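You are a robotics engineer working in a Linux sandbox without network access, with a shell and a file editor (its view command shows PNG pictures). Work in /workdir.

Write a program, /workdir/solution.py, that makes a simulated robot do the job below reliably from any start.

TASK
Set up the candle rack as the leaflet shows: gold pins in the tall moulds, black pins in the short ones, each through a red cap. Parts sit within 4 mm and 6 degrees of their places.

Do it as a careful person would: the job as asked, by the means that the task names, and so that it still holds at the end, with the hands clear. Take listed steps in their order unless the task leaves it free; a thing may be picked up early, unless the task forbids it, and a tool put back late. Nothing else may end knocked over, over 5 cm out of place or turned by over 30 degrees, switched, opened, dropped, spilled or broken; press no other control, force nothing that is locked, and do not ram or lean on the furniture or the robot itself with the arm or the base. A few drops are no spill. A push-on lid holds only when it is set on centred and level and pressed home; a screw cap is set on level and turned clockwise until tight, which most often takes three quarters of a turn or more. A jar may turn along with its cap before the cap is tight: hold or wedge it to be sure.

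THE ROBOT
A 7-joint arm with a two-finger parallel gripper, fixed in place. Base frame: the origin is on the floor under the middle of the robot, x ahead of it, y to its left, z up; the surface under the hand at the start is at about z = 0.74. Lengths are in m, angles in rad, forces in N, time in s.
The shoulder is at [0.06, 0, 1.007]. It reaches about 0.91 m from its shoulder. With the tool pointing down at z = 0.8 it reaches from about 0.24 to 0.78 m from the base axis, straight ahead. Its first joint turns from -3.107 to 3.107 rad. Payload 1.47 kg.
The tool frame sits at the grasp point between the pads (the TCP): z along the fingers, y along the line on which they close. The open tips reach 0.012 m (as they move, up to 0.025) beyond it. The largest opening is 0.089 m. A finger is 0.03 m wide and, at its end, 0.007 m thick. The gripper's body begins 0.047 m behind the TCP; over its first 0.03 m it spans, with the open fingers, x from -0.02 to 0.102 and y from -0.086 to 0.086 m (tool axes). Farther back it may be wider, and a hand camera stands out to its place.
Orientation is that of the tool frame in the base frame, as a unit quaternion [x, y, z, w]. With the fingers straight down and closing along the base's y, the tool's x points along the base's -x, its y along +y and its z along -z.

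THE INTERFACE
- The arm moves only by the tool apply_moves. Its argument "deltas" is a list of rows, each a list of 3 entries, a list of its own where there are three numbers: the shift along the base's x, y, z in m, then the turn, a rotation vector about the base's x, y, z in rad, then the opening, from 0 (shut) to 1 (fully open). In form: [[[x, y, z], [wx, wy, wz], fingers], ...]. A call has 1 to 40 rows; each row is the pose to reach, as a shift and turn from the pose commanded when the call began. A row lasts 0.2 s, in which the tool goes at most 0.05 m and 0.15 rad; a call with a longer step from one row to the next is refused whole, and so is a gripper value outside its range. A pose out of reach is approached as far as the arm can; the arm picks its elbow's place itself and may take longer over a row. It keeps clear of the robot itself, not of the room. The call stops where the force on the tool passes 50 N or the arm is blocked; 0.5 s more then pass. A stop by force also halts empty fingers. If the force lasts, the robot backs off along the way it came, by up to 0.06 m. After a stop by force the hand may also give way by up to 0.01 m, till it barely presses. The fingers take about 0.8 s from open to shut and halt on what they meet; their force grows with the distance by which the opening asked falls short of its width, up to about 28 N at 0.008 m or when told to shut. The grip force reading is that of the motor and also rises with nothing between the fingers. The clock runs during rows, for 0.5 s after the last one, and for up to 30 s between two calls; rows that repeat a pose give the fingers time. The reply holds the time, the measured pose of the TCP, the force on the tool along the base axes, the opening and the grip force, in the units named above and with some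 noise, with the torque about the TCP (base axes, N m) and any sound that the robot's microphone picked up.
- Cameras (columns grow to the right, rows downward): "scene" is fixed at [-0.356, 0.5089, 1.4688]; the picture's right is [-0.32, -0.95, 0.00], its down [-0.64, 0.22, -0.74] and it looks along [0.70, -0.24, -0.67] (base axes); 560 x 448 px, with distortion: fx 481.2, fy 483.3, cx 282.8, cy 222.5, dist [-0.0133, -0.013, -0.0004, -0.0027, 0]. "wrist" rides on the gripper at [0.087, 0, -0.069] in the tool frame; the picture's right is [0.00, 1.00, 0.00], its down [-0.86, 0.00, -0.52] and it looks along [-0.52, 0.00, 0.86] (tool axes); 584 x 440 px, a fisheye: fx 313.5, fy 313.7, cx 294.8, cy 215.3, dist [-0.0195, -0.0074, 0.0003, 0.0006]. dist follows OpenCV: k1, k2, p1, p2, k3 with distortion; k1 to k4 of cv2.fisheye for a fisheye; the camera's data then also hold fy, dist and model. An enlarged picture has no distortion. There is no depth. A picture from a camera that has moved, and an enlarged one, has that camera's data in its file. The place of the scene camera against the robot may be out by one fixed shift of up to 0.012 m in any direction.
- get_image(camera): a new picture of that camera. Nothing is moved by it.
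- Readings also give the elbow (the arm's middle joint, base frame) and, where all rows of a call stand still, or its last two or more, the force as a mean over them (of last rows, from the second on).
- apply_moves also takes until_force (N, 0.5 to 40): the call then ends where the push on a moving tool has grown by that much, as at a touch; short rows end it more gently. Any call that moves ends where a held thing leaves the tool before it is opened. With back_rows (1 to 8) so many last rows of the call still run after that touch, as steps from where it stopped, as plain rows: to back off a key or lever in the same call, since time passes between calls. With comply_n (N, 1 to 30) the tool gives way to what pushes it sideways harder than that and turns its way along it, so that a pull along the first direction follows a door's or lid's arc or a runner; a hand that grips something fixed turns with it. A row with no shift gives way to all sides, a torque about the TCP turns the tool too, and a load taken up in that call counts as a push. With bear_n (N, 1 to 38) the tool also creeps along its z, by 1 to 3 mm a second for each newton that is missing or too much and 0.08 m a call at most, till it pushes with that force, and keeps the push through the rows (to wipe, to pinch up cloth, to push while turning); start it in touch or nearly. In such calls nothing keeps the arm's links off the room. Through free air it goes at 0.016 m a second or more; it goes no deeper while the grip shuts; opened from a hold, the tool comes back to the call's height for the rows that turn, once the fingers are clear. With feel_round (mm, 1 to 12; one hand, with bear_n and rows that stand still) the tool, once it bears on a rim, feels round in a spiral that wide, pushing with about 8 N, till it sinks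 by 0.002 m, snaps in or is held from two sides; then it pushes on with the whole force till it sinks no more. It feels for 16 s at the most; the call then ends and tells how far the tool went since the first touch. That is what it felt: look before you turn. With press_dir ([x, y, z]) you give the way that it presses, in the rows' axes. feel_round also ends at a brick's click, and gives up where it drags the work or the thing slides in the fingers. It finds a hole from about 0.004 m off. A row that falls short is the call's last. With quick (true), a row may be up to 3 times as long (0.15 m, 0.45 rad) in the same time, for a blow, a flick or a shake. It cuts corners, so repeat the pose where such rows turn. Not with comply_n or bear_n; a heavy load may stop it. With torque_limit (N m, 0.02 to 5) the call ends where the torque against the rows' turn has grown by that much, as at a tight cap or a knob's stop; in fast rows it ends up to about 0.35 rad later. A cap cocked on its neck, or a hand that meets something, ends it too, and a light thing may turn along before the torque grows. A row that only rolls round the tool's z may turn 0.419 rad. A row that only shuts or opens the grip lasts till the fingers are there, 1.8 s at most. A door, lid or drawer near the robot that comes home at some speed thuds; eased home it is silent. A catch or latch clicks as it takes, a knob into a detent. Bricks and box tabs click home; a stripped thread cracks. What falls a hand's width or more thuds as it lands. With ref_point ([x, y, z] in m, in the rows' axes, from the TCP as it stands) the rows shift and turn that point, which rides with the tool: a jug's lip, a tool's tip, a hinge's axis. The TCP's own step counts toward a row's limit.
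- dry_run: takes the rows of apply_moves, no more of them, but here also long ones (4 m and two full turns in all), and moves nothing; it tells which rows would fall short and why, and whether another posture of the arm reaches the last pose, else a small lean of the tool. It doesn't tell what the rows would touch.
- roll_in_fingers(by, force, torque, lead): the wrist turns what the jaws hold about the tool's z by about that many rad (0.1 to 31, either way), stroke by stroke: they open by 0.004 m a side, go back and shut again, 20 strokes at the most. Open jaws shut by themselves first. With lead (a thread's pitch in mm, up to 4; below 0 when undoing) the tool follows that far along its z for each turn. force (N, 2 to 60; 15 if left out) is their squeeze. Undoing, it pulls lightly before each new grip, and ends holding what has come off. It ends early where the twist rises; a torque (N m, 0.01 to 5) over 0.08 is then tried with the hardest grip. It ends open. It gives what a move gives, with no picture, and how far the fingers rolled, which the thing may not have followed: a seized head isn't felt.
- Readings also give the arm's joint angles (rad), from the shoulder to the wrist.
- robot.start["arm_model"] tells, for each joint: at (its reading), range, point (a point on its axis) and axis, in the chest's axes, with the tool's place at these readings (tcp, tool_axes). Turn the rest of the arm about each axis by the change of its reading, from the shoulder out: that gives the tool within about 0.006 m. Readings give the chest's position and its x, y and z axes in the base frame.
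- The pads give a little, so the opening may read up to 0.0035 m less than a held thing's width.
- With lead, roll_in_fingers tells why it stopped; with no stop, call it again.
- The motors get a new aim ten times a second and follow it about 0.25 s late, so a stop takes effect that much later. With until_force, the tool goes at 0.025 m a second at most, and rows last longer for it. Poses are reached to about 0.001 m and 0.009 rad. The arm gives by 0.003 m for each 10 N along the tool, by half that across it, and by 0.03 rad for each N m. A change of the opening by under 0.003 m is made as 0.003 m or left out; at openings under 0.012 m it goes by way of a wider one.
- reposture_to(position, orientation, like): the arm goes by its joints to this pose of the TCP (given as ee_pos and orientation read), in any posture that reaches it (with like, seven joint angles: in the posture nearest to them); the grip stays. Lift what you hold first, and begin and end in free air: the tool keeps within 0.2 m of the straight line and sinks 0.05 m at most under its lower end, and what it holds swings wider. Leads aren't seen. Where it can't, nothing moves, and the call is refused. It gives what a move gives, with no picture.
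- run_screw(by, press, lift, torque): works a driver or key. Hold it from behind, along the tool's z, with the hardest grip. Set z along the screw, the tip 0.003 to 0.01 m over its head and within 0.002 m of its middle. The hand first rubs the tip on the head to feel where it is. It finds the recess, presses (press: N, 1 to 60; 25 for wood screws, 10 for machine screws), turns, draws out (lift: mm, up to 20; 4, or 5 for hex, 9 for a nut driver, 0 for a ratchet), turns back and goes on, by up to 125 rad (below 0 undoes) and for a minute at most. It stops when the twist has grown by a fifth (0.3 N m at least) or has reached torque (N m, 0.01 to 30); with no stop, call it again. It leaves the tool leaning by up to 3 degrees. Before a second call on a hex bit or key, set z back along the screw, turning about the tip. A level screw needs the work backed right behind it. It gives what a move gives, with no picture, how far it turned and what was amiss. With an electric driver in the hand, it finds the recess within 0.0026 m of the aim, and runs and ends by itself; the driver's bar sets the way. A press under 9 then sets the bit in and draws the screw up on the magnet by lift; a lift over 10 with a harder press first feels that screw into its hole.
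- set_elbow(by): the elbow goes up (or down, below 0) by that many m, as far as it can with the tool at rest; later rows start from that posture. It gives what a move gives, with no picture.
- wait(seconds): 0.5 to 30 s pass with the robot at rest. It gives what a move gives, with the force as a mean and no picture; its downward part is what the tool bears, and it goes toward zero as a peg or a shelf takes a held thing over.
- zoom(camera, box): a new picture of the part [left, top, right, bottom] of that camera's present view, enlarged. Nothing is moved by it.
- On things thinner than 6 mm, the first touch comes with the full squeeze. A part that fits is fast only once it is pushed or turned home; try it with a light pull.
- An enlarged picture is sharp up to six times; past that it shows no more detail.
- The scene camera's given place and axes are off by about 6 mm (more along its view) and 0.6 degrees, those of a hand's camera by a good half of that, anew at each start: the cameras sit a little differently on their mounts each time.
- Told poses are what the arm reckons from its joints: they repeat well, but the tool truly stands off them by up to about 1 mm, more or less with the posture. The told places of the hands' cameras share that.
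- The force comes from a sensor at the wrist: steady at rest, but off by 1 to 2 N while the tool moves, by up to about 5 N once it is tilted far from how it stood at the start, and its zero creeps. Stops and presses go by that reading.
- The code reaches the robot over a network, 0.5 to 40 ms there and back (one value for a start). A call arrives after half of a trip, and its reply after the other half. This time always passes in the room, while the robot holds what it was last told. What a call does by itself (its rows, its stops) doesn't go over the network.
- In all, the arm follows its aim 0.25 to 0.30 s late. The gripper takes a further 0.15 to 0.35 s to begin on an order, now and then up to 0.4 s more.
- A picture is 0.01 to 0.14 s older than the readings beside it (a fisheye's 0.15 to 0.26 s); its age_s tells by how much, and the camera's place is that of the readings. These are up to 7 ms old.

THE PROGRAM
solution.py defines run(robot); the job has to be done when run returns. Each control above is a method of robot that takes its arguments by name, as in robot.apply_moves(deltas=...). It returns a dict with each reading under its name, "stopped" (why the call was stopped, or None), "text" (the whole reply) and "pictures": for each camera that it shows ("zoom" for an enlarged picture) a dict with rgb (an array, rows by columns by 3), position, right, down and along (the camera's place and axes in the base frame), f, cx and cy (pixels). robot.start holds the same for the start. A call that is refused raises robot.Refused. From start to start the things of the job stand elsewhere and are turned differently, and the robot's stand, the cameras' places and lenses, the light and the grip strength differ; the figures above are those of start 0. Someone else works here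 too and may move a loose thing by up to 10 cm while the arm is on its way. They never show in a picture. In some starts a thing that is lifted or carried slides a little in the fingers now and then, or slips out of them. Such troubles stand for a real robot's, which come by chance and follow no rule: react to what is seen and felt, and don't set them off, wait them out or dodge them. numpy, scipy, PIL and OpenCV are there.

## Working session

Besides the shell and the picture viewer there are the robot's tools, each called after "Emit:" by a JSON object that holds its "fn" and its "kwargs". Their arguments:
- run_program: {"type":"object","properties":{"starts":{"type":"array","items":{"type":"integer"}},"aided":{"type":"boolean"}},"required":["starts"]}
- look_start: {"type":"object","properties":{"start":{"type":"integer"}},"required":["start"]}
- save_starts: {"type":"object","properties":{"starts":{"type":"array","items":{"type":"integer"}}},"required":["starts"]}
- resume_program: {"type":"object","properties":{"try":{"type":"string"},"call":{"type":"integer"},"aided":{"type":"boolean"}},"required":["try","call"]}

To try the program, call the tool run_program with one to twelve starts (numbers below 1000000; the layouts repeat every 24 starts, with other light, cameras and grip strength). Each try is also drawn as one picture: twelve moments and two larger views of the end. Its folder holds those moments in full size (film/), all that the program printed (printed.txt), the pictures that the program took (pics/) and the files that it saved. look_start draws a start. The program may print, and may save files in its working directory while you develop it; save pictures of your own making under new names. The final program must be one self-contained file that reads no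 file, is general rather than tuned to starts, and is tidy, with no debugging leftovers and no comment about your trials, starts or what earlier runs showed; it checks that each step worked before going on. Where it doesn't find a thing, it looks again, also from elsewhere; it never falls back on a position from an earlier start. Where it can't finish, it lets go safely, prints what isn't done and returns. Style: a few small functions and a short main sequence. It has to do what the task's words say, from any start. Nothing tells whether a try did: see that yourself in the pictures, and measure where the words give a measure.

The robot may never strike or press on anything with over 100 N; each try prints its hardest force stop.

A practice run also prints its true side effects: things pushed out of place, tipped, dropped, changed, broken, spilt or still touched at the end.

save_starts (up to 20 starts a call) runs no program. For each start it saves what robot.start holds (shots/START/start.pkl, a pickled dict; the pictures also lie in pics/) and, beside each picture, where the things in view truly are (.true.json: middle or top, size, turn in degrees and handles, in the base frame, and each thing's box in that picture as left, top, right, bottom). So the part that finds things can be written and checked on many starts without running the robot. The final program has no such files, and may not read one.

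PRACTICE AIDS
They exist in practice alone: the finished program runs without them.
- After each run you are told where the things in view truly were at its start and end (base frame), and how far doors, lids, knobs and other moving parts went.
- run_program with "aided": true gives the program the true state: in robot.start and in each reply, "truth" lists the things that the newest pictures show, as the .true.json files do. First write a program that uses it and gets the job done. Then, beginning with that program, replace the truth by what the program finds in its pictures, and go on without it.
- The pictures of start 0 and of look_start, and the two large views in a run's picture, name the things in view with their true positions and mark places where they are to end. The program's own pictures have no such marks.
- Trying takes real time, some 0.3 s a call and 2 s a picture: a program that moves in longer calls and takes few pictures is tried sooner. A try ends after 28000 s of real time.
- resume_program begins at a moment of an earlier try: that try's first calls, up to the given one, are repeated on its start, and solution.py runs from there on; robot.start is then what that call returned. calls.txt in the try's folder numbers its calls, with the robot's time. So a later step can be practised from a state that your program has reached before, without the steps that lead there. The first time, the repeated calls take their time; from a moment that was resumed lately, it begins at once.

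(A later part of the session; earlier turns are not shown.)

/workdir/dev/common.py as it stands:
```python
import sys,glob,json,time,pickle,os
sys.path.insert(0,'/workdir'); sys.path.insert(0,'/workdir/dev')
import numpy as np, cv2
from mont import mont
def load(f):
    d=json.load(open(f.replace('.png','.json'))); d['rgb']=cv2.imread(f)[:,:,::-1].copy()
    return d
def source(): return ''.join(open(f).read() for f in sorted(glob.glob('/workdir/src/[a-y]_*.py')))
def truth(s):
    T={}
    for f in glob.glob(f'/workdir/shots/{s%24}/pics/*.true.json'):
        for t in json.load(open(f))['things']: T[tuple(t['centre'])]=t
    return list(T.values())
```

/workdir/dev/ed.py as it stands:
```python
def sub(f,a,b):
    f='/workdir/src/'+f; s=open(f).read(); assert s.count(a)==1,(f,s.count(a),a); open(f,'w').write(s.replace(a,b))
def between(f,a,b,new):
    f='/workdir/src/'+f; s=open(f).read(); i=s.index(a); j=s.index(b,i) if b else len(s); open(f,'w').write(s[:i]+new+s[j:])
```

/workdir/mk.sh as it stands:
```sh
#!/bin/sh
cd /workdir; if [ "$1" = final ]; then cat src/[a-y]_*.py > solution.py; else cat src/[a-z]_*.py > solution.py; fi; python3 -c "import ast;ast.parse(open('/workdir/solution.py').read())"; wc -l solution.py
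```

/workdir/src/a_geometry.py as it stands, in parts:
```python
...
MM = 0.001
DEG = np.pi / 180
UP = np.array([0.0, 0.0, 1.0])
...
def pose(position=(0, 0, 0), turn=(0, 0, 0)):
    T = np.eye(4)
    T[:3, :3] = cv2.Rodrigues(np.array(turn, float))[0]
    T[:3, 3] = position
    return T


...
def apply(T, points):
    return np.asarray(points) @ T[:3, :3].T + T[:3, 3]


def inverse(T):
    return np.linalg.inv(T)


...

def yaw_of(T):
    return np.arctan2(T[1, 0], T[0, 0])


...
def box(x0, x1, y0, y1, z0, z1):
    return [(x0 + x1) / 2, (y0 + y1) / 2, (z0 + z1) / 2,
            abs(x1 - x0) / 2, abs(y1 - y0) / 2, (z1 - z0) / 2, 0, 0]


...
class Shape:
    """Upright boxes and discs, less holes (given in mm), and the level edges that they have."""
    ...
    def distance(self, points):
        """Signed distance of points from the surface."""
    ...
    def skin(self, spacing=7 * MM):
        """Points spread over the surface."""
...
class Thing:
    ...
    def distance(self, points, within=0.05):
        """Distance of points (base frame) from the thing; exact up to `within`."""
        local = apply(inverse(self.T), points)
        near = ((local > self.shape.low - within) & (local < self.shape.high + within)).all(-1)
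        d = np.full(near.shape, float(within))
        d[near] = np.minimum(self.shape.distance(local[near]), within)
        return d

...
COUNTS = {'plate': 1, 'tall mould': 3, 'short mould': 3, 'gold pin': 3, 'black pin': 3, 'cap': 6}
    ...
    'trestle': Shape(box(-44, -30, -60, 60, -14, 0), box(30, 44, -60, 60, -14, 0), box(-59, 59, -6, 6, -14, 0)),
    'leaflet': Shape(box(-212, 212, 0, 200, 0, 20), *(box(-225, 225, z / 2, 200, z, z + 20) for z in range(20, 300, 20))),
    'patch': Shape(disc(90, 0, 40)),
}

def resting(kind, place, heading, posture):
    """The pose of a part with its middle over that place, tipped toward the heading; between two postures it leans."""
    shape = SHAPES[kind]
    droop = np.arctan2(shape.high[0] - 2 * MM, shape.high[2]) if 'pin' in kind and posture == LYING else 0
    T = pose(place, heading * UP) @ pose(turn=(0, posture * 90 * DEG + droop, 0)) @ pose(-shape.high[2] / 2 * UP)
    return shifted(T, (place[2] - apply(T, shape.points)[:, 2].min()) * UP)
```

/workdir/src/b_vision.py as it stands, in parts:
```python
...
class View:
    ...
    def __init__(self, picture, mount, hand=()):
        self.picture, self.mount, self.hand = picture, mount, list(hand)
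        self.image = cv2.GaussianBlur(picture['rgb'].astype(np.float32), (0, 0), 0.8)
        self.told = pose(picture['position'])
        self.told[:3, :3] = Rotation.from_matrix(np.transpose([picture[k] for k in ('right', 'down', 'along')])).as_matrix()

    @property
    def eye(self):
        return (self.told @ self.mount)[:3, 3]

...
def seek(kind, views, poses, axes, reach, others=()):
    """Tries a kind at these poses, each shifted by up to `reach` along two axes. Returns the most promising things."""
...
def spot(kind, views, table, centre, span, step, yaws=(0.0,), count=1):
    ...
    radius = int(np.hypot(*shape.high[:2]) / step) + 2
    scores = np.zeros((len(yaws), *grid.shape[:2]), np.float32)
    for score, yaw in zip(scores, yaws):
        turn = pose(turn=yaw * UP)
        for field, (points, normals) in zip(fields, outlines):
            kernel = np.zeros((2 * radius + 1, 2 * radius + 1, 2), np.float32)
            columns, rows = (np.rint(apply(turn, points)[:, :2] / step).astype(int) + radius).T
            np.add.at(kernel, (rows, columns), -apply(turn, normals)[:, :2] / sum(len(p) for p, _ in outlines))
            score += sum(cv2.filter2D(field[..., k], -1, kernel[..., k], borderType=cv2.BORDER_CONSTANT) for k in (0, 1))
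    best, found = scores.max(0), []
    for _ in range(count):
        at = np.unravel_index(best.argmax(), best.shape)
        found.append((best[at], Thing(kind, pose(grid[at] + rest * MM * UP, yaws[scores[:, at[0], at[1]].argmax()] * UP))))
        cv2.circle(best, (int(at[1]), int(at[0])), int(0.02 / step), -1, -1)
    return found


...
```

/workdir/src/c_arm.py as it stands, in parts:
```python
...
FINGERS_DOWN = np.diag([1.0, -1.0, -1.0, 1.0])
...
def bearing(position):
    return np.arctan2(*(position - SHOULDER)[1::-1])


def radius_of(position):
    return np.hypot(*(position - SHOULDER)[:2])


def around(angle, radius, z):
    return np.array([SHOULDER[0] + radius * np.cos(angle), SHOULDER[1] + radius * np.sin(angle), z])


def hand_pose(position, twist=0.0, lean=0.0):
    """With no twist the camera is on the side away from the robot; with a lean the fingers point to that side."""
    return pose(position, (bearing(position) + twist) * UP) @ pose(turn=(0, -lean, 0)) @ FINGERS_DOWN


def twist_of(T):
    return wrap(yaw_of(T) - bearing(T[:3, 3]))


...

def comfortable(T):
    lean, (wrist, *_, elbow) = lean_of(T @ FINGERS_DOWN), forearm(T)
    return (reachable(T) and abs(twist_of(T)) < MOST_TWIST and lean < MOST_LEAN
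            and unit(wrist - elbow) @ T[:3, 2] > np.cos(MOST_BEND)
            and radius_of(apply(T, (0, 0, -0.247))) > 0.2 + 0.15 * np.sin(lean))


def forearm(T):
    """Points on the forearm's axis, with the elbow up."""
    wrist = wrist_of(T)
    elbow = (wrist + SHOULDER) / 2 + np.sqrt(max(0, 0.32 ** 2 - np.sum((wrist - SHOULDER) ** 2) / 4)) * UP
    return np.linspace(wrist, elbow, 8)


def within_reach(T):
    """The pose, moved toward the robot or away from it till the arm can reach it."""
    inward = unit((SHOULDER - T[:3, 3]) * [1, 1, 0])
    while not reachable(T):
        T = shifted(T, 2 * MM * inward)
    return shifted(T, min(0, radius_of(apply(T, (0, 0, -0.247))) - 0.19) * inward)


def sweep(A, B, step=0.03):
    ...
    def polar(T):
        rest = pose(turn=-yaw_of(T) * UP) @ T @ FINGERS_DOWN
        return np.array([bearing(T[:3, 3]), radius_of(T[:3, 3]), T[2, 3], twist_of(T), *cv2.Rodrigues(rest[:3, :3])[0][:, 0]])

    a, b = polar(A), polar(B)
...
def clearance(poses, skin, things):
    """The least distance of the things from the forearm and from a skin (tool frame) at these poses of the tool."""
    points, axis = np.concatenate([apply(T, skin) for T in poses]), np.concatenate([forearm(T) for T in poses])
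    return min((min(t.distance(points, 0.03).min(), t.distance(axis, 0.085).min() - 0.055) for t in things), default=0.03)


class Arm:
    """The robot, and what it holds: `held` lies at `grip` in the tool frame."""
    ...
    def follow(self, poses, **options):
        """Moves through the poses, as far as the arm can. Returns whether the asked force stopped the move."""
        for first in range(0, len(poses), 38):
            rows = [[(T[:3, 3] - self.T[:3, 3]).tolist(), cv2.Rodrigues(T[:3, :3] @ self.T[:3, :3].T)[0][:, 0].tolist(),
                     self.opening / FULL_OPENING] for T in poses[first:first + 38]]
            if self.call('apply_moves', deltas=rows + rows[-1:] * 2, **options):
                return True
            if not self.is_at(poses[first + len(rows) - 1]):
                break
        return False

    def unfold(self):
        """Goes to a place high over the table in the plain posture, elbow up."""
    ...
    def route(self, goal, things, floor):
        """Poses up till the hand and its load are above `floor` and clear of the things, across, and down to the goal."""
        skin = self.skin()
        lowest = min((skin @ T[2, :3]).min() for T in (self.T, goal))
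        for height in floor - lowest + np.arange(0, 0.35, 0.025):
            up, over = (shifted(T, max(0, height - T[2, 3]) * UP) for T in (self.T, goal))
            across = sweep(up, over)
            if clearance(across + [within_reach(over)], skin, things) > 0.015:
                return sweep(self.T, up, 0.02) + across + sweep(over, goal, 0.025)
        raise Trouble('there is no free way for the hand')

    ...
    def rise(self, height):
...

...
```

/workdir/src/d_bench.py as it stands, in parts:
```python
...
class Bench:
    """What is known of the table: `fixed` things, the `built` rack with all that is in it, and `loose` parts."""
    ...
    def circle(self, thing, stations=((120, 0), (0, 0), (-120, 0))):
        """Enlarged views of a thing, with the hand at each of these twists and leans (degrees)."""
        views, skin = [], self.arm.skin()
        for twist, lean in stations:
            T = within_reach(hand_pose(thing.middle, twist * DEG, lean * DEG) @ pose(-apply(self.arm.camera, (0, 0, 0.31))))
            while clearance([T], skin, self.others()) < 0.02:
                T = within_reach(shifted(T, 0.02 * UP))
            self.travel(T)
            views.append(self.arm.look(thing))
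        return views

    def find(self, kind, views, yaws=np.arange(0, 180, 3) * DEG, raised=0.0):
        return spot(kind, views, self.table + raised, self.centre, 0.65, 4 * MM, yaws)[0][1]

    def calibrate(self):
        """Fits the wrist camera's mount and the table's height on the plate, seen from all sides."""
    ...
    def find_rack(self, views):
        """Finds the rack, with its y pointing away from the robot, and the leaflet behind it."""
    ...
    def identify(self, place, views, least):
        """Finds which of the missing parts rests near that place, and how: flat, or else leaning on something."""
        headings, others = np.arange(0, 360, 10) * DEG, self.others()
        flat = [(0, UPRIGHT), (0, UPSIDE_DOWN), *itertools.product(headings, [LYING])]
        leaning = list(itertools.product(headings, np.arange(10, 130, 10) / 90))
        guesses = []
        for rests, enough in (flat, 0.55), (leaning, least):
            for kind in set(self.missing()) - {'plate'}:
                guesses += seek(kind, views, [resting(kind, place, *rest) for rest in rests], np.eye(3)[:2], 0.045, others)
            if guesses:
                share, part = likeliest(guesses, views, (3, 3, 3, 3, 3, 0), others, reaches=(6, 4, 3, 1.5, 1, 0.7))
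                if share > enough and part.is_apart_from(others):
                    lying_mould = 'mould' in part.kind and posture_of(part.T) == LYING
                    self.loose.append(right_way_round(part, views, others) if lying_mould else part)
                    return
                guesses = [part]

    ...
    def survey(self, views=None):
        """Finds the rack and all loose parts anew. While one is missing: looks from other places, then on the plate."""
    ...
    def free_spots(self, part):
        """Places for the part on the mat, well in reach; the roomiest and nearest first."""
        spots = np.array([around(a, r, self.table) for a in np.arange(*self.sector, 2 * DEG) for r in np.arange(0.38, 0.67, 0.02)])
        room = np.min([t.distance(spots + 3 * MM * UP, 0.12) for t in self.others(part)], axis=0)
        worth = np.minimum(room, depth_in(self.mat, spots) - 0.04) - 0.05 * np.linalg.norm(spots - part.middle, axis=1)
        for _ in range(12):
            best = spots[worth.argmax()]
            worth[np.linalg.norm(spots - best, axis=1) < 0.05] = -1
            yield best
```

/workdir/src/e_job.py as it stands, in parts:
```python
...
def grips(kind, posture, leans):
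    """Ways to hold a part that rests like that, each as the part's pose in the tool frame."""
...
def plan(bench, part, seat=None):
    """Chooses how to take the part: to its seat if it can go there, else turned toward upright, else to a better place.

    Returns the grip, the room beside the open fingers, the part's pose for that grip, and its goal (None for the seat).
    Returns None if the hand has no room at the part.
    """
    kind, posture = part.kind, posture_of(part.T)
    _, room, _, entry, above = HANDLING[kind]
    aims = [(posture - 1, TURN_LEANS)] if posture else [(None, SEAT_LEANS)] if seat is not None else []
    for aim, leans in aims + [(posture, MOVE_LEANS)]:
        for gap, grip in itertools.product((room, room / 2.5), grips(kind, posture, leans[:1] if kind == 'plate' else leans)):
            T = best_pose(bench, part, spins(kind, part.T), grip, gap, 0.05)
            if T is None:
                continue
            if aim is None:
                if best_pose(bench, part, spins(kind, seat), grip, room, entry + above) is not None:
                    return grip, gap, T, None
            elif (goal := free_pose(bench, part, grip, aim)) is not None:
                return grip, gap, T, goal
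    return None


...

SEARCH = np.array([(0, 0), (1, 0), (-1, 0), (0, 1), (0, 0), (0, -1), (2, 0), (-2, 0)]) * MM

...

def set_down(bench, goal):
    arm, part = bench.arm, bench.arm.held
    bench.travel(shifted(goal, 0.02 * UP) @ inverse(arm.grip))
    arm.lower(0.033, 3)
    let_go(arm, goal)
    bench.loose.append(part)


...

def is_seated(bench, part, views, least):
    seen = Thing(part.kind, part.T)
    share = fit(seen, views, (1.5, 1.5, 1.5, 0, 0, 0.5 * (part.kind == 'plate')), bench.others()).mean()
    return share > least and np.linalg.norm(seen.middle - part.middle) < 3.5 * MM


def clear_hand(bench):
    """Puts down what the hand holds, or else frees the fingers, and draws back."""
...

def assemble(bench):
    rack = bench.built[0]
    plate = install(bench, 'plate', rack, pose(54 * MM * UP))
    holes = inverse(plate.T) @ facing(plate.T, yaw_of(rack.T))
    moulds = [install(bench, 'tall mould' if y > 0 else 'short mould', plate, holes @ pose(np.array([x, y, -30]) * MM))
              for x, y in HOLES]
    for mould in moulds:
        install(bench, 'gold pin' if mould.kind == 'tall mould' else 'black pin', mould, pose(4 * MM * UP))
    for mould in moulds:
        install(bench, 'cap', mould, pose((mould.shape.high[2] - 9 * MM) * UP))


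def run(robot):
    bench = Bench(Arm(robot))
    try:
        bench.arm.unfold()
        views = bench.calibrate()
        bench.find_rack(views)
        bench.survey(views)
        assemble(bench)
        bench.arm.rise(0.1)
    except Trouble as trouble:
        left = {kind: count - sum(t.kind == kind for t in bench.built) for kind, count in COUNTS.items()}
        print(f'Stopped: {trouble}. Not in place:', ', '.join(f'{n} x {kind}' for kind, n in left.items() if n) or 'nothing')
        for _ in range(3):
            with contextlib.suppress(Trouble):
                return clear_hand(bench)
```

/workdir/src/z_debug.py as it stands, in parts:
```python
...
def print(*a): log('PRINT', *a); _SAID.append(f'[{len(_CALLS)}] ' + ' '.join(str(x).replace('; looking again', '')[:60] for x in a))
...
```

```bash
cd /workdir/dev; python3 - <<'E'
from ed import *
sub('a_geometry', """    'leaflet': Shape(box(-212, 212, 0, 200, 0, 20), *(box(-225, 225, z / 2, 200, z, z + 20) for z in range(20, 300, 20))),
""", """    'leaflet': Shape(box(-212, 212, 0, 200, 0, 20),
                     *(box(-225, 225, z / 2, 200, z, z + 20) for z in range(20, 300, 20))),
""")
sub('b_vision', """        self.told = pose(picture['position'])
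        self.told[:3, :3] = Rotation.from_matrix(np.transpose([picture[k] for k in ('right', 'down', 'along')])).as_matrix()
""", """        axes = np.transpose([picture[k] for k in ('right', 'down', 'along')])
        self.told = pose(picture['position'], Rotation.from_matrix(axes).as_rotvec())
""")
sub('b_vision', """            score += sum(cv2.filter2D(field[..., k], -1, kernel[..., k], borderType=cv2.BORDER_CONSTANT) for k in (0, 1))
""", """            for k in (0, 1):
                score += cv2.filter2D(field[..., k], -1, kernel[..., k], borderType=cv2.BORDER_CONSTANT)
""")
sub('b_vision', """        found.append((best[at], Thing(kind, pose(grid[at] + rest * MM * UP, yaws[scores[:, at[0], at[1]].argmax()] * UP))))
""", """        yaw = yaws[scores[:, at[0], at[1]].argmax()]
        found.append((best[at], Thing(kind, pose(grid[at] + rest * MM * UP, yaw * UP))))
""")
sub('c_arm', """        rest = pose(turn=-yaw_of(T) * UP) @ T @ FINGERS_DOWN
        return np.array([bearing(T[:3, 3]), radius_of(T[:3, 3]), T[2, 3], twist_of(T), *cv2.Rodrigues(rest[:3, :3])[0][:, 0]])
""", """        lean = turn_of(pose(turn=-yaw_of(T) * UP) @ T @ FINGERS_DOWN)
        return np.array([bearing(T[:3, 3]), radius_of(T[:3, 3]), T[2, 3], twist_of(T), *lean])
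""")
sub('c_arm', """            rows = [[(T[:3, 3] - self.T[:3, 3]).tolist(), cv2.Rodrigues(T[:3, :3] @ self.T[:3, :3].T)[0][:, 0].tolist(),
""", """            rows = [[(T[:3, 3] - self.T[:3, 3]).tolist(), turn_of(T @ inverse(self.T)).tolist(),
""")
sub('a_geometry', """def yaw_of(T):
""", """def turn_of(T):
    return cv2.Rodrigues(T[:3, :3])[0][:, 0]


def yaw_of(T):
""")
sub('c_arm', """    points, axis = np.concatenate([apply(T, skin) for T in poses]), np.concatenate([forearm(T) for T in poses])
    return min((min(t.distance(points, 0.03).min(), t.distance(axis, 0.085).min() - 0.055) for t in things), default=0.03)
""", """    points, axis = np.concatenate([apply(T, skin) for T in poses]), np.concatenate([forearm(T) for T in poses])
    gaps = [min(t.distance(points, 0.03).min(), t.distance(axis, 0.085).min() - 0.055) for t in things]
    return min(gaps, default=0.03)
""")
sub('c_arm', '''"""Poses up till the hand and its load are above `floor` and clear of the things, across, and down to the goal."""''',
 '''"""Poses up till hand and load are above `floor` and clear of the things, across, and down to the goal."""''')
sub('d_bench', """        views, skin = [], self.arm.skin()
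        for twist, lean in stations:
            T = within_reach(hand_pose(thing.middle, twist * DEG, lean * DEG) @ pose(-apply(self.arm.camera, (0, 0, 0.31))))
""", """        views, skin, focus = [], self.arm.skin(), apply(self.arm.camera, (0, 0, 0.31))
        for twist, lean in stations:
            T = within_reach(hand_pose(thing.middle, twist * DEG, lean * DEG) @ pose(-focus))
""")
sub('d_bench', """                guesses += seek(kind, views, [resting(kind, place, *rest) for rest in rests], np.eye(3)[:2], 0.045, others)
""", """                poses = [resting(kind, place, *rest) for rest in rests]
                guesses += seek(kind, views, poses, np.eye(3)[:2], 0.045, others)
""")
sub('d_bench', """        spots = np.array([around(a, r, self.table) for a in np.arange(*self.sector, 2 * DEG) for r in np.arange(0.38, 0.67, 0.02)])
""", """        angles, radii = np.arange(*self.sector, 2 * DEG), np.arange(0.38, 0.67, 0.02)
        spots = np.array([around(angle, radius, self.table) for angle in angles for radius in radii])
""")
sub('e_job', """        for gap, grip in itertools.product((room, room / 2.5), grips(kind, posture, leans[:1] if kind == 'plate' else leans)):
""", """        ways = grips(kind, posture, leans[:1] if kind == 'plate' else leans)
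        for gap, grip in itertools.product((room, room / 2.5), ways):
""")
between('e_job', "def run(robot):", None, '''def give_up(bench, trouble):
    """Tells what is not done, and lets go safely."""
    left = {kind: count - sum(t.kind == kind for t in bench.built) for kind, count in COUNTS.items()}
    print(f'Stopped: {trouble}.')
    print('Not in place:', ', '.join(f'{n} x {kind}' for kind, n in left.items() if n) or 'nothing')
    for _ in range(3):
        with contextlib.suppress(Trouble):
            return clear_hand(bench)


def run(robot):
    bench = Bench(Arm(robot))
    try:
        bench.arm.unfold()
        views = bench.calibrate()
        bench.find_rack(views)
        bench.survey(views)
        assemble(bench)
        bench.arm.rise(0.1)
    except Trouble as trouble:
        give_up(bench, trouble)
''')
sub('e_job', """def assemble(bench):
""", '''def assemble(bench):
    """The leaflet's steps: the plate, tall moulds behind and short ones in front, their pins, their caps."""
''')
sub('e_job', """def set_down(bench, goal):
""", '''def set_down(bench, goal):
    """Puts the held part on the table at that pose."""
''')
sub('e_job', """def is_seated(bench, part, views, least):
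""", '''def is_seated(bench, part, views, least):
    """Whether the views show the part where it is meant to be."""
''')
sub('c_arm', """def comfortable(T):
""", '''def comfortable(T):
    """Whether the arm reaches the pose with its joints well inside their ranges and clear of itself."""
''')
sub('d_bench', """    def find(self, kind, views, yaws=np.arange(0, 180, 3) * DEG, raised=0.0):
""", '''    def find(self, kind, views, yaws=np.arange(0, 180, 3) * DEG, raised=0.0):
        """The best match for a large thing anywhere on the table."""
''')
sub('e_job', """SEARCH = np.array(""", """# Shifts from the measured seat at which a part is tried in turn.
SEARCH = np.array(""")
E
cd ..; cat dev/ed.py; ./mk.sh; for f in src/[a-e]_*.py; do awk -v f=$f 'length>120{print f":"NR": "$0}' $f; done; sed -n 1,30p dev/replay.py
```

```text
def sub(f,a,b):
    f='/workdir/src/'+f; s=open(f).read(); assert s.count(a)==1,(f,s.count(a),a); open(f,'w').write(s.replace(a,b))
def between(f,a,b,new):
    f='/workdir/src/'+f; s=open(f).read(); i=s.index(a); j=s.index(b,i) if b else len(s); open(f,'w').write(s[:i]+new+s[j:])
1342 solution.py
src/a_geometry.py:186:     'leaflet': Shape(box(-212, 212, 0, 200, 0, 20), *(box(-225, 225, z / 2, 200, z, z + 20) for z in range(20, 300, 20))),
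src/b_vision.py:27:         self.told[:3, :3] = Rotation.from_matrix(np.transpose([picture[k] for k in ('right', 'down', 'along')])).as_matrix()
src/b_vision.py:223:             score += sum(cv2.filter2D(field[..., k], -1, kernel[..., k], borderType=cv2.BORDER_CONSTANT) for k in (0, 1))
src/b_vision.py:227:         found.append((best[at], Thing(kind, pose(grid[at] + rest * MM * UP, yaws[scores[:, at[0], at[1]].argmax()] * UP))))
src/c_arm.py:68:         return np.array([bearing(T[:3, 3]), radius_of(T[:3, 3]), T[2, 3], twist_of(T), *cv2.Rodrigues(rest[:3, :3])[0][:, 0]])
src/c_arm.py:82:     return min((min(t.distance(points, 0.03).min(), t.distance(axis, 0.085).min() - 0.055) for t in things), default=0.03)
src/c_arm.py:156:         """Poses up till the hand and its load are above `floor` and clear of the things, across, and down to the goal."""
src/d_bench.py:48:             T = within_reach(hand_pose(thing.middle, twist * DEG, lean * DEG) @ pose(-apply(self.arm.camera, (0, 0, 0.31))))
src/d_bench.py:114:                 guesses += seek(kind, views, [resting(kind, place, *rest) for rest in rests], np.eye(3)[:2], 0.045, others)
src/d_bench.py:165:         spots = np.array([around(a, r, self.table) for a in np.arange(*self.sector, 2 * DEG) for r in np.arange(0.38, 0.67, 0.02)])
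src/e_job.py:93:         for gap, grip in itertools.product((room, room / 2.5), grips(kind, posture, leans[:1] if kind == 'plate' else leans)):
src/e_job.py:369:         print(f'Stopped: {trouble}. Not in place:', ', '.join(f'{n} x {kind}' for kind, n in left.items() if n) or 'nothing')
# usage: replay.py rundir [first last] [who/kind filter]  -> replays recorded replies; draws fits between the calls first..last
from common import *
import argparse
ap=argparse.ArgumentParser(); ap.add_argument('run'); ap.add_argument('first',type=int); ap.add_argument('last',type=int); ap.add_argument('-f',default=''); ap.add_argument('-c',type=int,default=3); ap.add_argument('-s',type=float,default=1); ap.add_argument('-own',action='store_true'); ap.add_argument('-q',action='store_true')
A=ap.parse_args()
run_dir=A.run if os.path.isdir(A.run) else 'runs/'+A.run
code=open(run_dir+'/solution.py').read() if A.own else source()+open('/workdir/src/z_debug.py').read()
exec(compile(code,'sol','exec'))
st,calls=pickle.load(open(run_dir+'/calls.pkl','rb'))
files=[f for f in sorted(glob.glob(run_dir+'/pics/*.png'),key=lambda f:int(os.path.basename(f).split('_')[0])) if '/000_' not in f]
class End(BaseException): pass
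class Fake:
    Refused=type('Refused',(Exception,),{})
    def __init__(s):
        s.start=st; s.i=0; s.k=0
        for c in st['pictures']: st['pictures'][c]['rgb']=cv2.imread(f'{run_dir}/pics/000_{c}.png')[:,:,::-1].copy()
    def __getattr__(s,name):
        def call(**kw):
            if s.i>=min(len(calls),A.last): raise End()
            n,k,rep=calls[s.i]; s.i+=1
            if n!=name: _print('diverged at',s.i,n,name); raise End()
            rep=dict(rep)
            if rep.get('pictures'):
                rep['pictures']={c:dict(p) for c,p in rep['pictures'].items()}
                for c,p in rep['pictures'].items(): p['rgb']=cv2.imread(files[s.k])[:,:,::-1].copy(); p['file']=files[s.k]; s.k+=1
            return rep
        return call
ims=[]; FITS=[]
def overlay(thing,v,others,label=''):
    im=v.picture['rgb'][:,:,::-1].copy(); P,Tn=visible_edges(thing,v,others)Traceback (most recent call last):
  File "<stdin>", line 2, in <module>
  File "/workdir/dev/ed.py", line 2, in sub
    f='/workdir/src/'+f; s=open(f).read(); assert s.count(a)==1,(f,s.count(a),a); open(f,'w').write(s.replace(a,b))
                           ~~~~^^^
FileNotFoundError: [Errno 2] No such file or directory: '/workdir/src/a_geometry'
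```

```bash
cd /workdir/dev; sed -i "s#f='/workdir/src/'+f;#f='/workdir/src/'+f.replace('.py','')+'.py';#" ed.py; python3 - <<'E'
from ed import *
sub('a_geometry', """    'leaflet': Shape(box(-212, 212, 0, 200, 0, 20), *(box(-225, 225, z / 2, 200, z, z + 20) for z in range(20, 300, 20))),
""", """    'leaflet': Shape(box(-212, 212, 0, 200, 0, 20),
                     *(box(-225, 225, z / 2, 200, z, z + 20) for z in range(20, 300, 20))),
""")
sub('b_vision', """        self.told = pose(picture['position'])
        self.told[:3, :3] = Rotation.from_matrix(np.transpose([picture[k] for k in ('right', 'down', 'along')])).as_matrix()
""", """        axes = np.transpose([picture[k] for k in ('right', 'down', 'along')])
        self.told = pose(picture['position'], Rotation.from_matrix(axes).as_rotvec())
""")
sub('b_vision', """            score += sum(cv2.filter2D(field[..., k], -1, kernel[..., k], borderType=cv2.BORDER_CONSTANT) for k in (0, 1))
""", """            for k in (0, 1):
                score += cv2.filter2D(field[..., k], -1, kernel[..., k], borderType=cv2.BORDER_CONSTANT)
""")
sub('b_vision', """        found.append((best[at], Thing(kind, pose(grid[at] + rest * MM * UP, yaws[scores[:, at[0], at[1]].argmax()] * UP))))
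""", """        yaw = yaws[scores[:, at[0], at[1]].argmax()]
        found.append((best[at], Thing(kind, pose(grid[at] + rest * MM * UP, yaw * UP))))
""")
sub('c_arm', """        rest = pose(turn=-yaw_of(T) * UP) @ T @ FINGERS_DOWN
        return np.array([bearing(T[:3, 3]), radius_of(T[:3, 3]), T[2, 3], twist_of(T), *cv2.Rodrigues(rest[:3, :3])[0][:, 0]])
""", """        lean = turn_of(pose(turn=-yaw_of(T) * UP) @ T @ FINGERS_DOWN)
        return np.array([bearing(T[:3, 3]), radius_of(T[:3, 3]), T[2, 3], twist_of(T), *lean])
""")
sub('c_arm', """            rows = [[(T[:3, 3] - self.T[:3, 3]).tolist(), cv2.Rodrigues(T[:3, :3] @ self.T[:3, :3].T)[0][:, 0].tolist(),
""", """            rows = [[(T[:3, 3] - self.T[:3, 3]).tolist(), turn_of(T @ inverse(self.T)).tolist(),
""")
sub('a_geometry', """def yaw_of(T):
""", """def turn_of(T):
    return cv2.Rodrigues(T[:3, :3])[0][:, 0]


def yaw_of(T):
""")
sub('c_arm', """    points, axis = np.concatenate([apply(T, skin) for T in poses]), np.concatenate([forearm(T) for T in poses])
    return min((min(t.distance(points, 0.03).min(), t.distance(axis, 0.085).min() - 0.055) for t in things), default=0.03)
""", """    points, axis = np.concatenate([apply(T, skin) for T in poses]), np.concatenate([forearm(T) for T in poses])
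    gaps = [min(t.distance(points, 0.03).min(), t.distance(axis, 0.085).min() - 0.055) for t in things]
    return min(gaps, default=0.03)
""")
sub('c_arm', '''"""Poses up till the hand and its load are above `floor` and clear of the things, across, and down to the goal."""''',
 '''"""Poses up till hand and load are above `floor` and clear of the things, across, and down to the goal."""''')
sub('d_bench', """        views, skin = [], self.arm.skin()
        for twist, lean in stations:
            T = within_reach(hand_pose(thing.middle, twist * DEG, lean * DEG) @ pose(-apply(self.arm.camera, (0, 0, 0.31))))
""", """        views, skin, focus = [], self.arm.skin(), apply(self.arm.camera, (0, 0, 0.31))
        for twist, lean in stations:
            T = within_reach(hand_pose(thing.middle, twist * DEG, lean * DEG) @ pose(-focus))
""")
sub('d_bench', """                guesses += seek(kind, views, [resting(kind, place, *rest) for rest in rests], np.eye(3)[:2], 0.045, others)
""", """                poses = [resting(kind, place, *rest) for rest in rests]
                guesses += seek(kind, views, poses, np.eye(3)[:2], 0.045, others)
""")
sub('d_bench', """        spots = np.array([around(a, r, self.table) for a in np.arange(*self.sector, 2 * DEG) for r in np.arange(0.38, 0.67, 0.02)])
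""", """        angles, radii = np.arange(*self.sector, 2 * DEG), np.arange(0.38, 0.67, 0.02)
        spots = np.array([around(angle, radius, self.table) for angle in angles for radius in radii])
""")
sub('e_job', """        for gap, grip in itertools.product((room, room / 2.5), grips(kind, posture, leans[:1] if kind == 'plate' else leans)):
""", """        ways = grips(kind, posture, leans[:1] if kind == 'plate' else leans)
        for gap, grip in itertools.product((room, room / 2.5), ways):
""")
between('e_job', "def run(robot):", None, '''def give_up(bench, trouble):
    """Tells what is not done, and lets go safely."""
    left = {kind: count - sum(t.kind == kind for t in bench.built) for kind, count in COUNTS.items()}
    print(f'Stopped: {trouble}.')
    print('Not in place:', ', '.join(f'{n} x {kind}' for kind, n in left.items() if n) or 'nothing')
    for _ in range(3):
        with contextlib.suppress(Trouble):
            return clear_hand(bench)


def run(robot):
    bench = Bench(Arm(robot))
    try:
        bench.arm.unfold()
        views = bench.calibrate()
        bench.find_rack(views)
        bench.survey(views)
        assemble(bench)
        bench.arm.rise(0.1)
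    except Trouble as trouble:
        give_up(bench, trouble)
''')
sub('e_job', """def assemble(bench):
""", '''def assemble(bench):
    """The leaflet's steps: the plate, tall moulds behind and short ones in front, their pins, their caps."""
''')
sub('e_job', """def set_down(bench, goal):
""", '''def set_down(bench, goal):
    """Puts the held part on the table at that pose."""
''')
sub('e_job', """def is_seated(bench, part, views, least):
""", '''def is_seated(bench, part, views, least):
    """Whether the views show the part where it is meant to be."""
''')
sub('c_arm', """def comfortable(T):
""", '''def comfortable(T):
    """Whether the arm reaches the pose with its joints well inside their ranges and clear of itself."""
''')
sub('d_bench', """    def find(self, kind, views, yaws=np.arange(0, 180, 3) * DEG, raised=0.0):
""", '''    def find(self, kind, views, yaws=np.arange(0, 180, 3) * DEG, raised=0.0):
        """The best match for a large thing anywhere on the table."""
''')
sub('e_job', """SEARCH = np.array(""", """# Shifts from the measured seat at which a part is tried in turn.
SEARCH = np.array(""")
E
cd ..; ./mk.sh; for f in src/[a-e]_*.py; do awk -v f=$f 'length>120{print f":"NR": "$0}' $f; done; sed -n 30,60p dev/replay.py; cd dev; time python3 replay.py 026_start78 9999 9999 -q 2>&1 | tail -5 | cut -c1-200
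```

```text
1365 solution.py
    im=v.picture['rgb'][:,:,::-1].copy(); P,Tn=visible_edges(thing,v,others)
    if len(P)>2:
        W=apply(thing.T,P); uv=v.project(W); px,n,ok=v.edges_near(W,Tn@thing.T[:3,:3].T,0.5*MM); r=abs(((uv-px)*n).sum(1))
        for p,g in zip(uv,ok&(r<1)): cv2.circle(im,(int(p[0]*16),int(p[1]*16)),18,(0,255,0) if g else (255,0,255),-1,cv2.LINE_AA,4)
    cv2.putText(im,label,(4,16),0,0.55,(0,255,255),1,cv2.LINE_AA); return im
def draw(n,who,thing,views,others,q):
    if n>=A.first and all(w in who+' '+thing.kind for w in A.f.split()):
        for v in views[:6]: ims.append(overlay(thing,v,others,f"{n} {who} {thing.kind} {q:.2f} {os.path.basename(v.picture['file'])[:3]}"))
_DRAW.append(draw)
try: run(Fake())
except End: pass
if not A.q: _print('\n'.join(l[:170] for l in _LOG if int(l[1:l.index(']')])>=A.first))
if ims: mont(ims,'m.png',min(A.c,len(ims)),A.s)
Traceback (most recent call last):
  File "/workdir/dev/replay.py", line 9, in <module>
    st,calls=pickle.load(open(run_dir+'/calls.pkl','rb'))
                         ~~~~^^^^^^^^^^^^^^^^^^^^^^^^^^^
FileNotFoundError: [Errno 2] No such file or directory: 'runs/026_start78/calls.pkl'
real	0m0.707s
user	0m0.602s
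sys	0m0.123s
```

```bash
cd /workdir; time python3 dev/replay.py 026_start78 0 9999 2>&1 | grep -v bring > /tmp/rep.txt; tail -4 /tmp/rep.txt | cut -c1-200; grep -c . /tmp/rep.txt; grep -i "diverge\|Traceback" /tmp/rep.txt
```

```text
[455]  fit measure_grip cap q0.84 d [0.5, -0.3, -0.0] [-0.1, -0.2, 0.0] at [473.4, -56.8, 909.8]
[455]  fit eye_seat short mould q0.90 d [0.5, -0.3, -0.1] [0.0, 0.0, 0.0] at [473.6, -56.6, 799.7]
[457]  lower 38.5 hit moved [0.2, 0.0, -34.0] F [-0.9, 0.2, -0.1] w 0.0515
[460]  fit is_seated cap q0.94 d [-0.2, 0.0, 0.1] [0.0, 0.0, 0.0] at [473.5, -56.5, 833.3]
255
real	2m3.312s
user	2m6.397s
sys	0m3.742s
```

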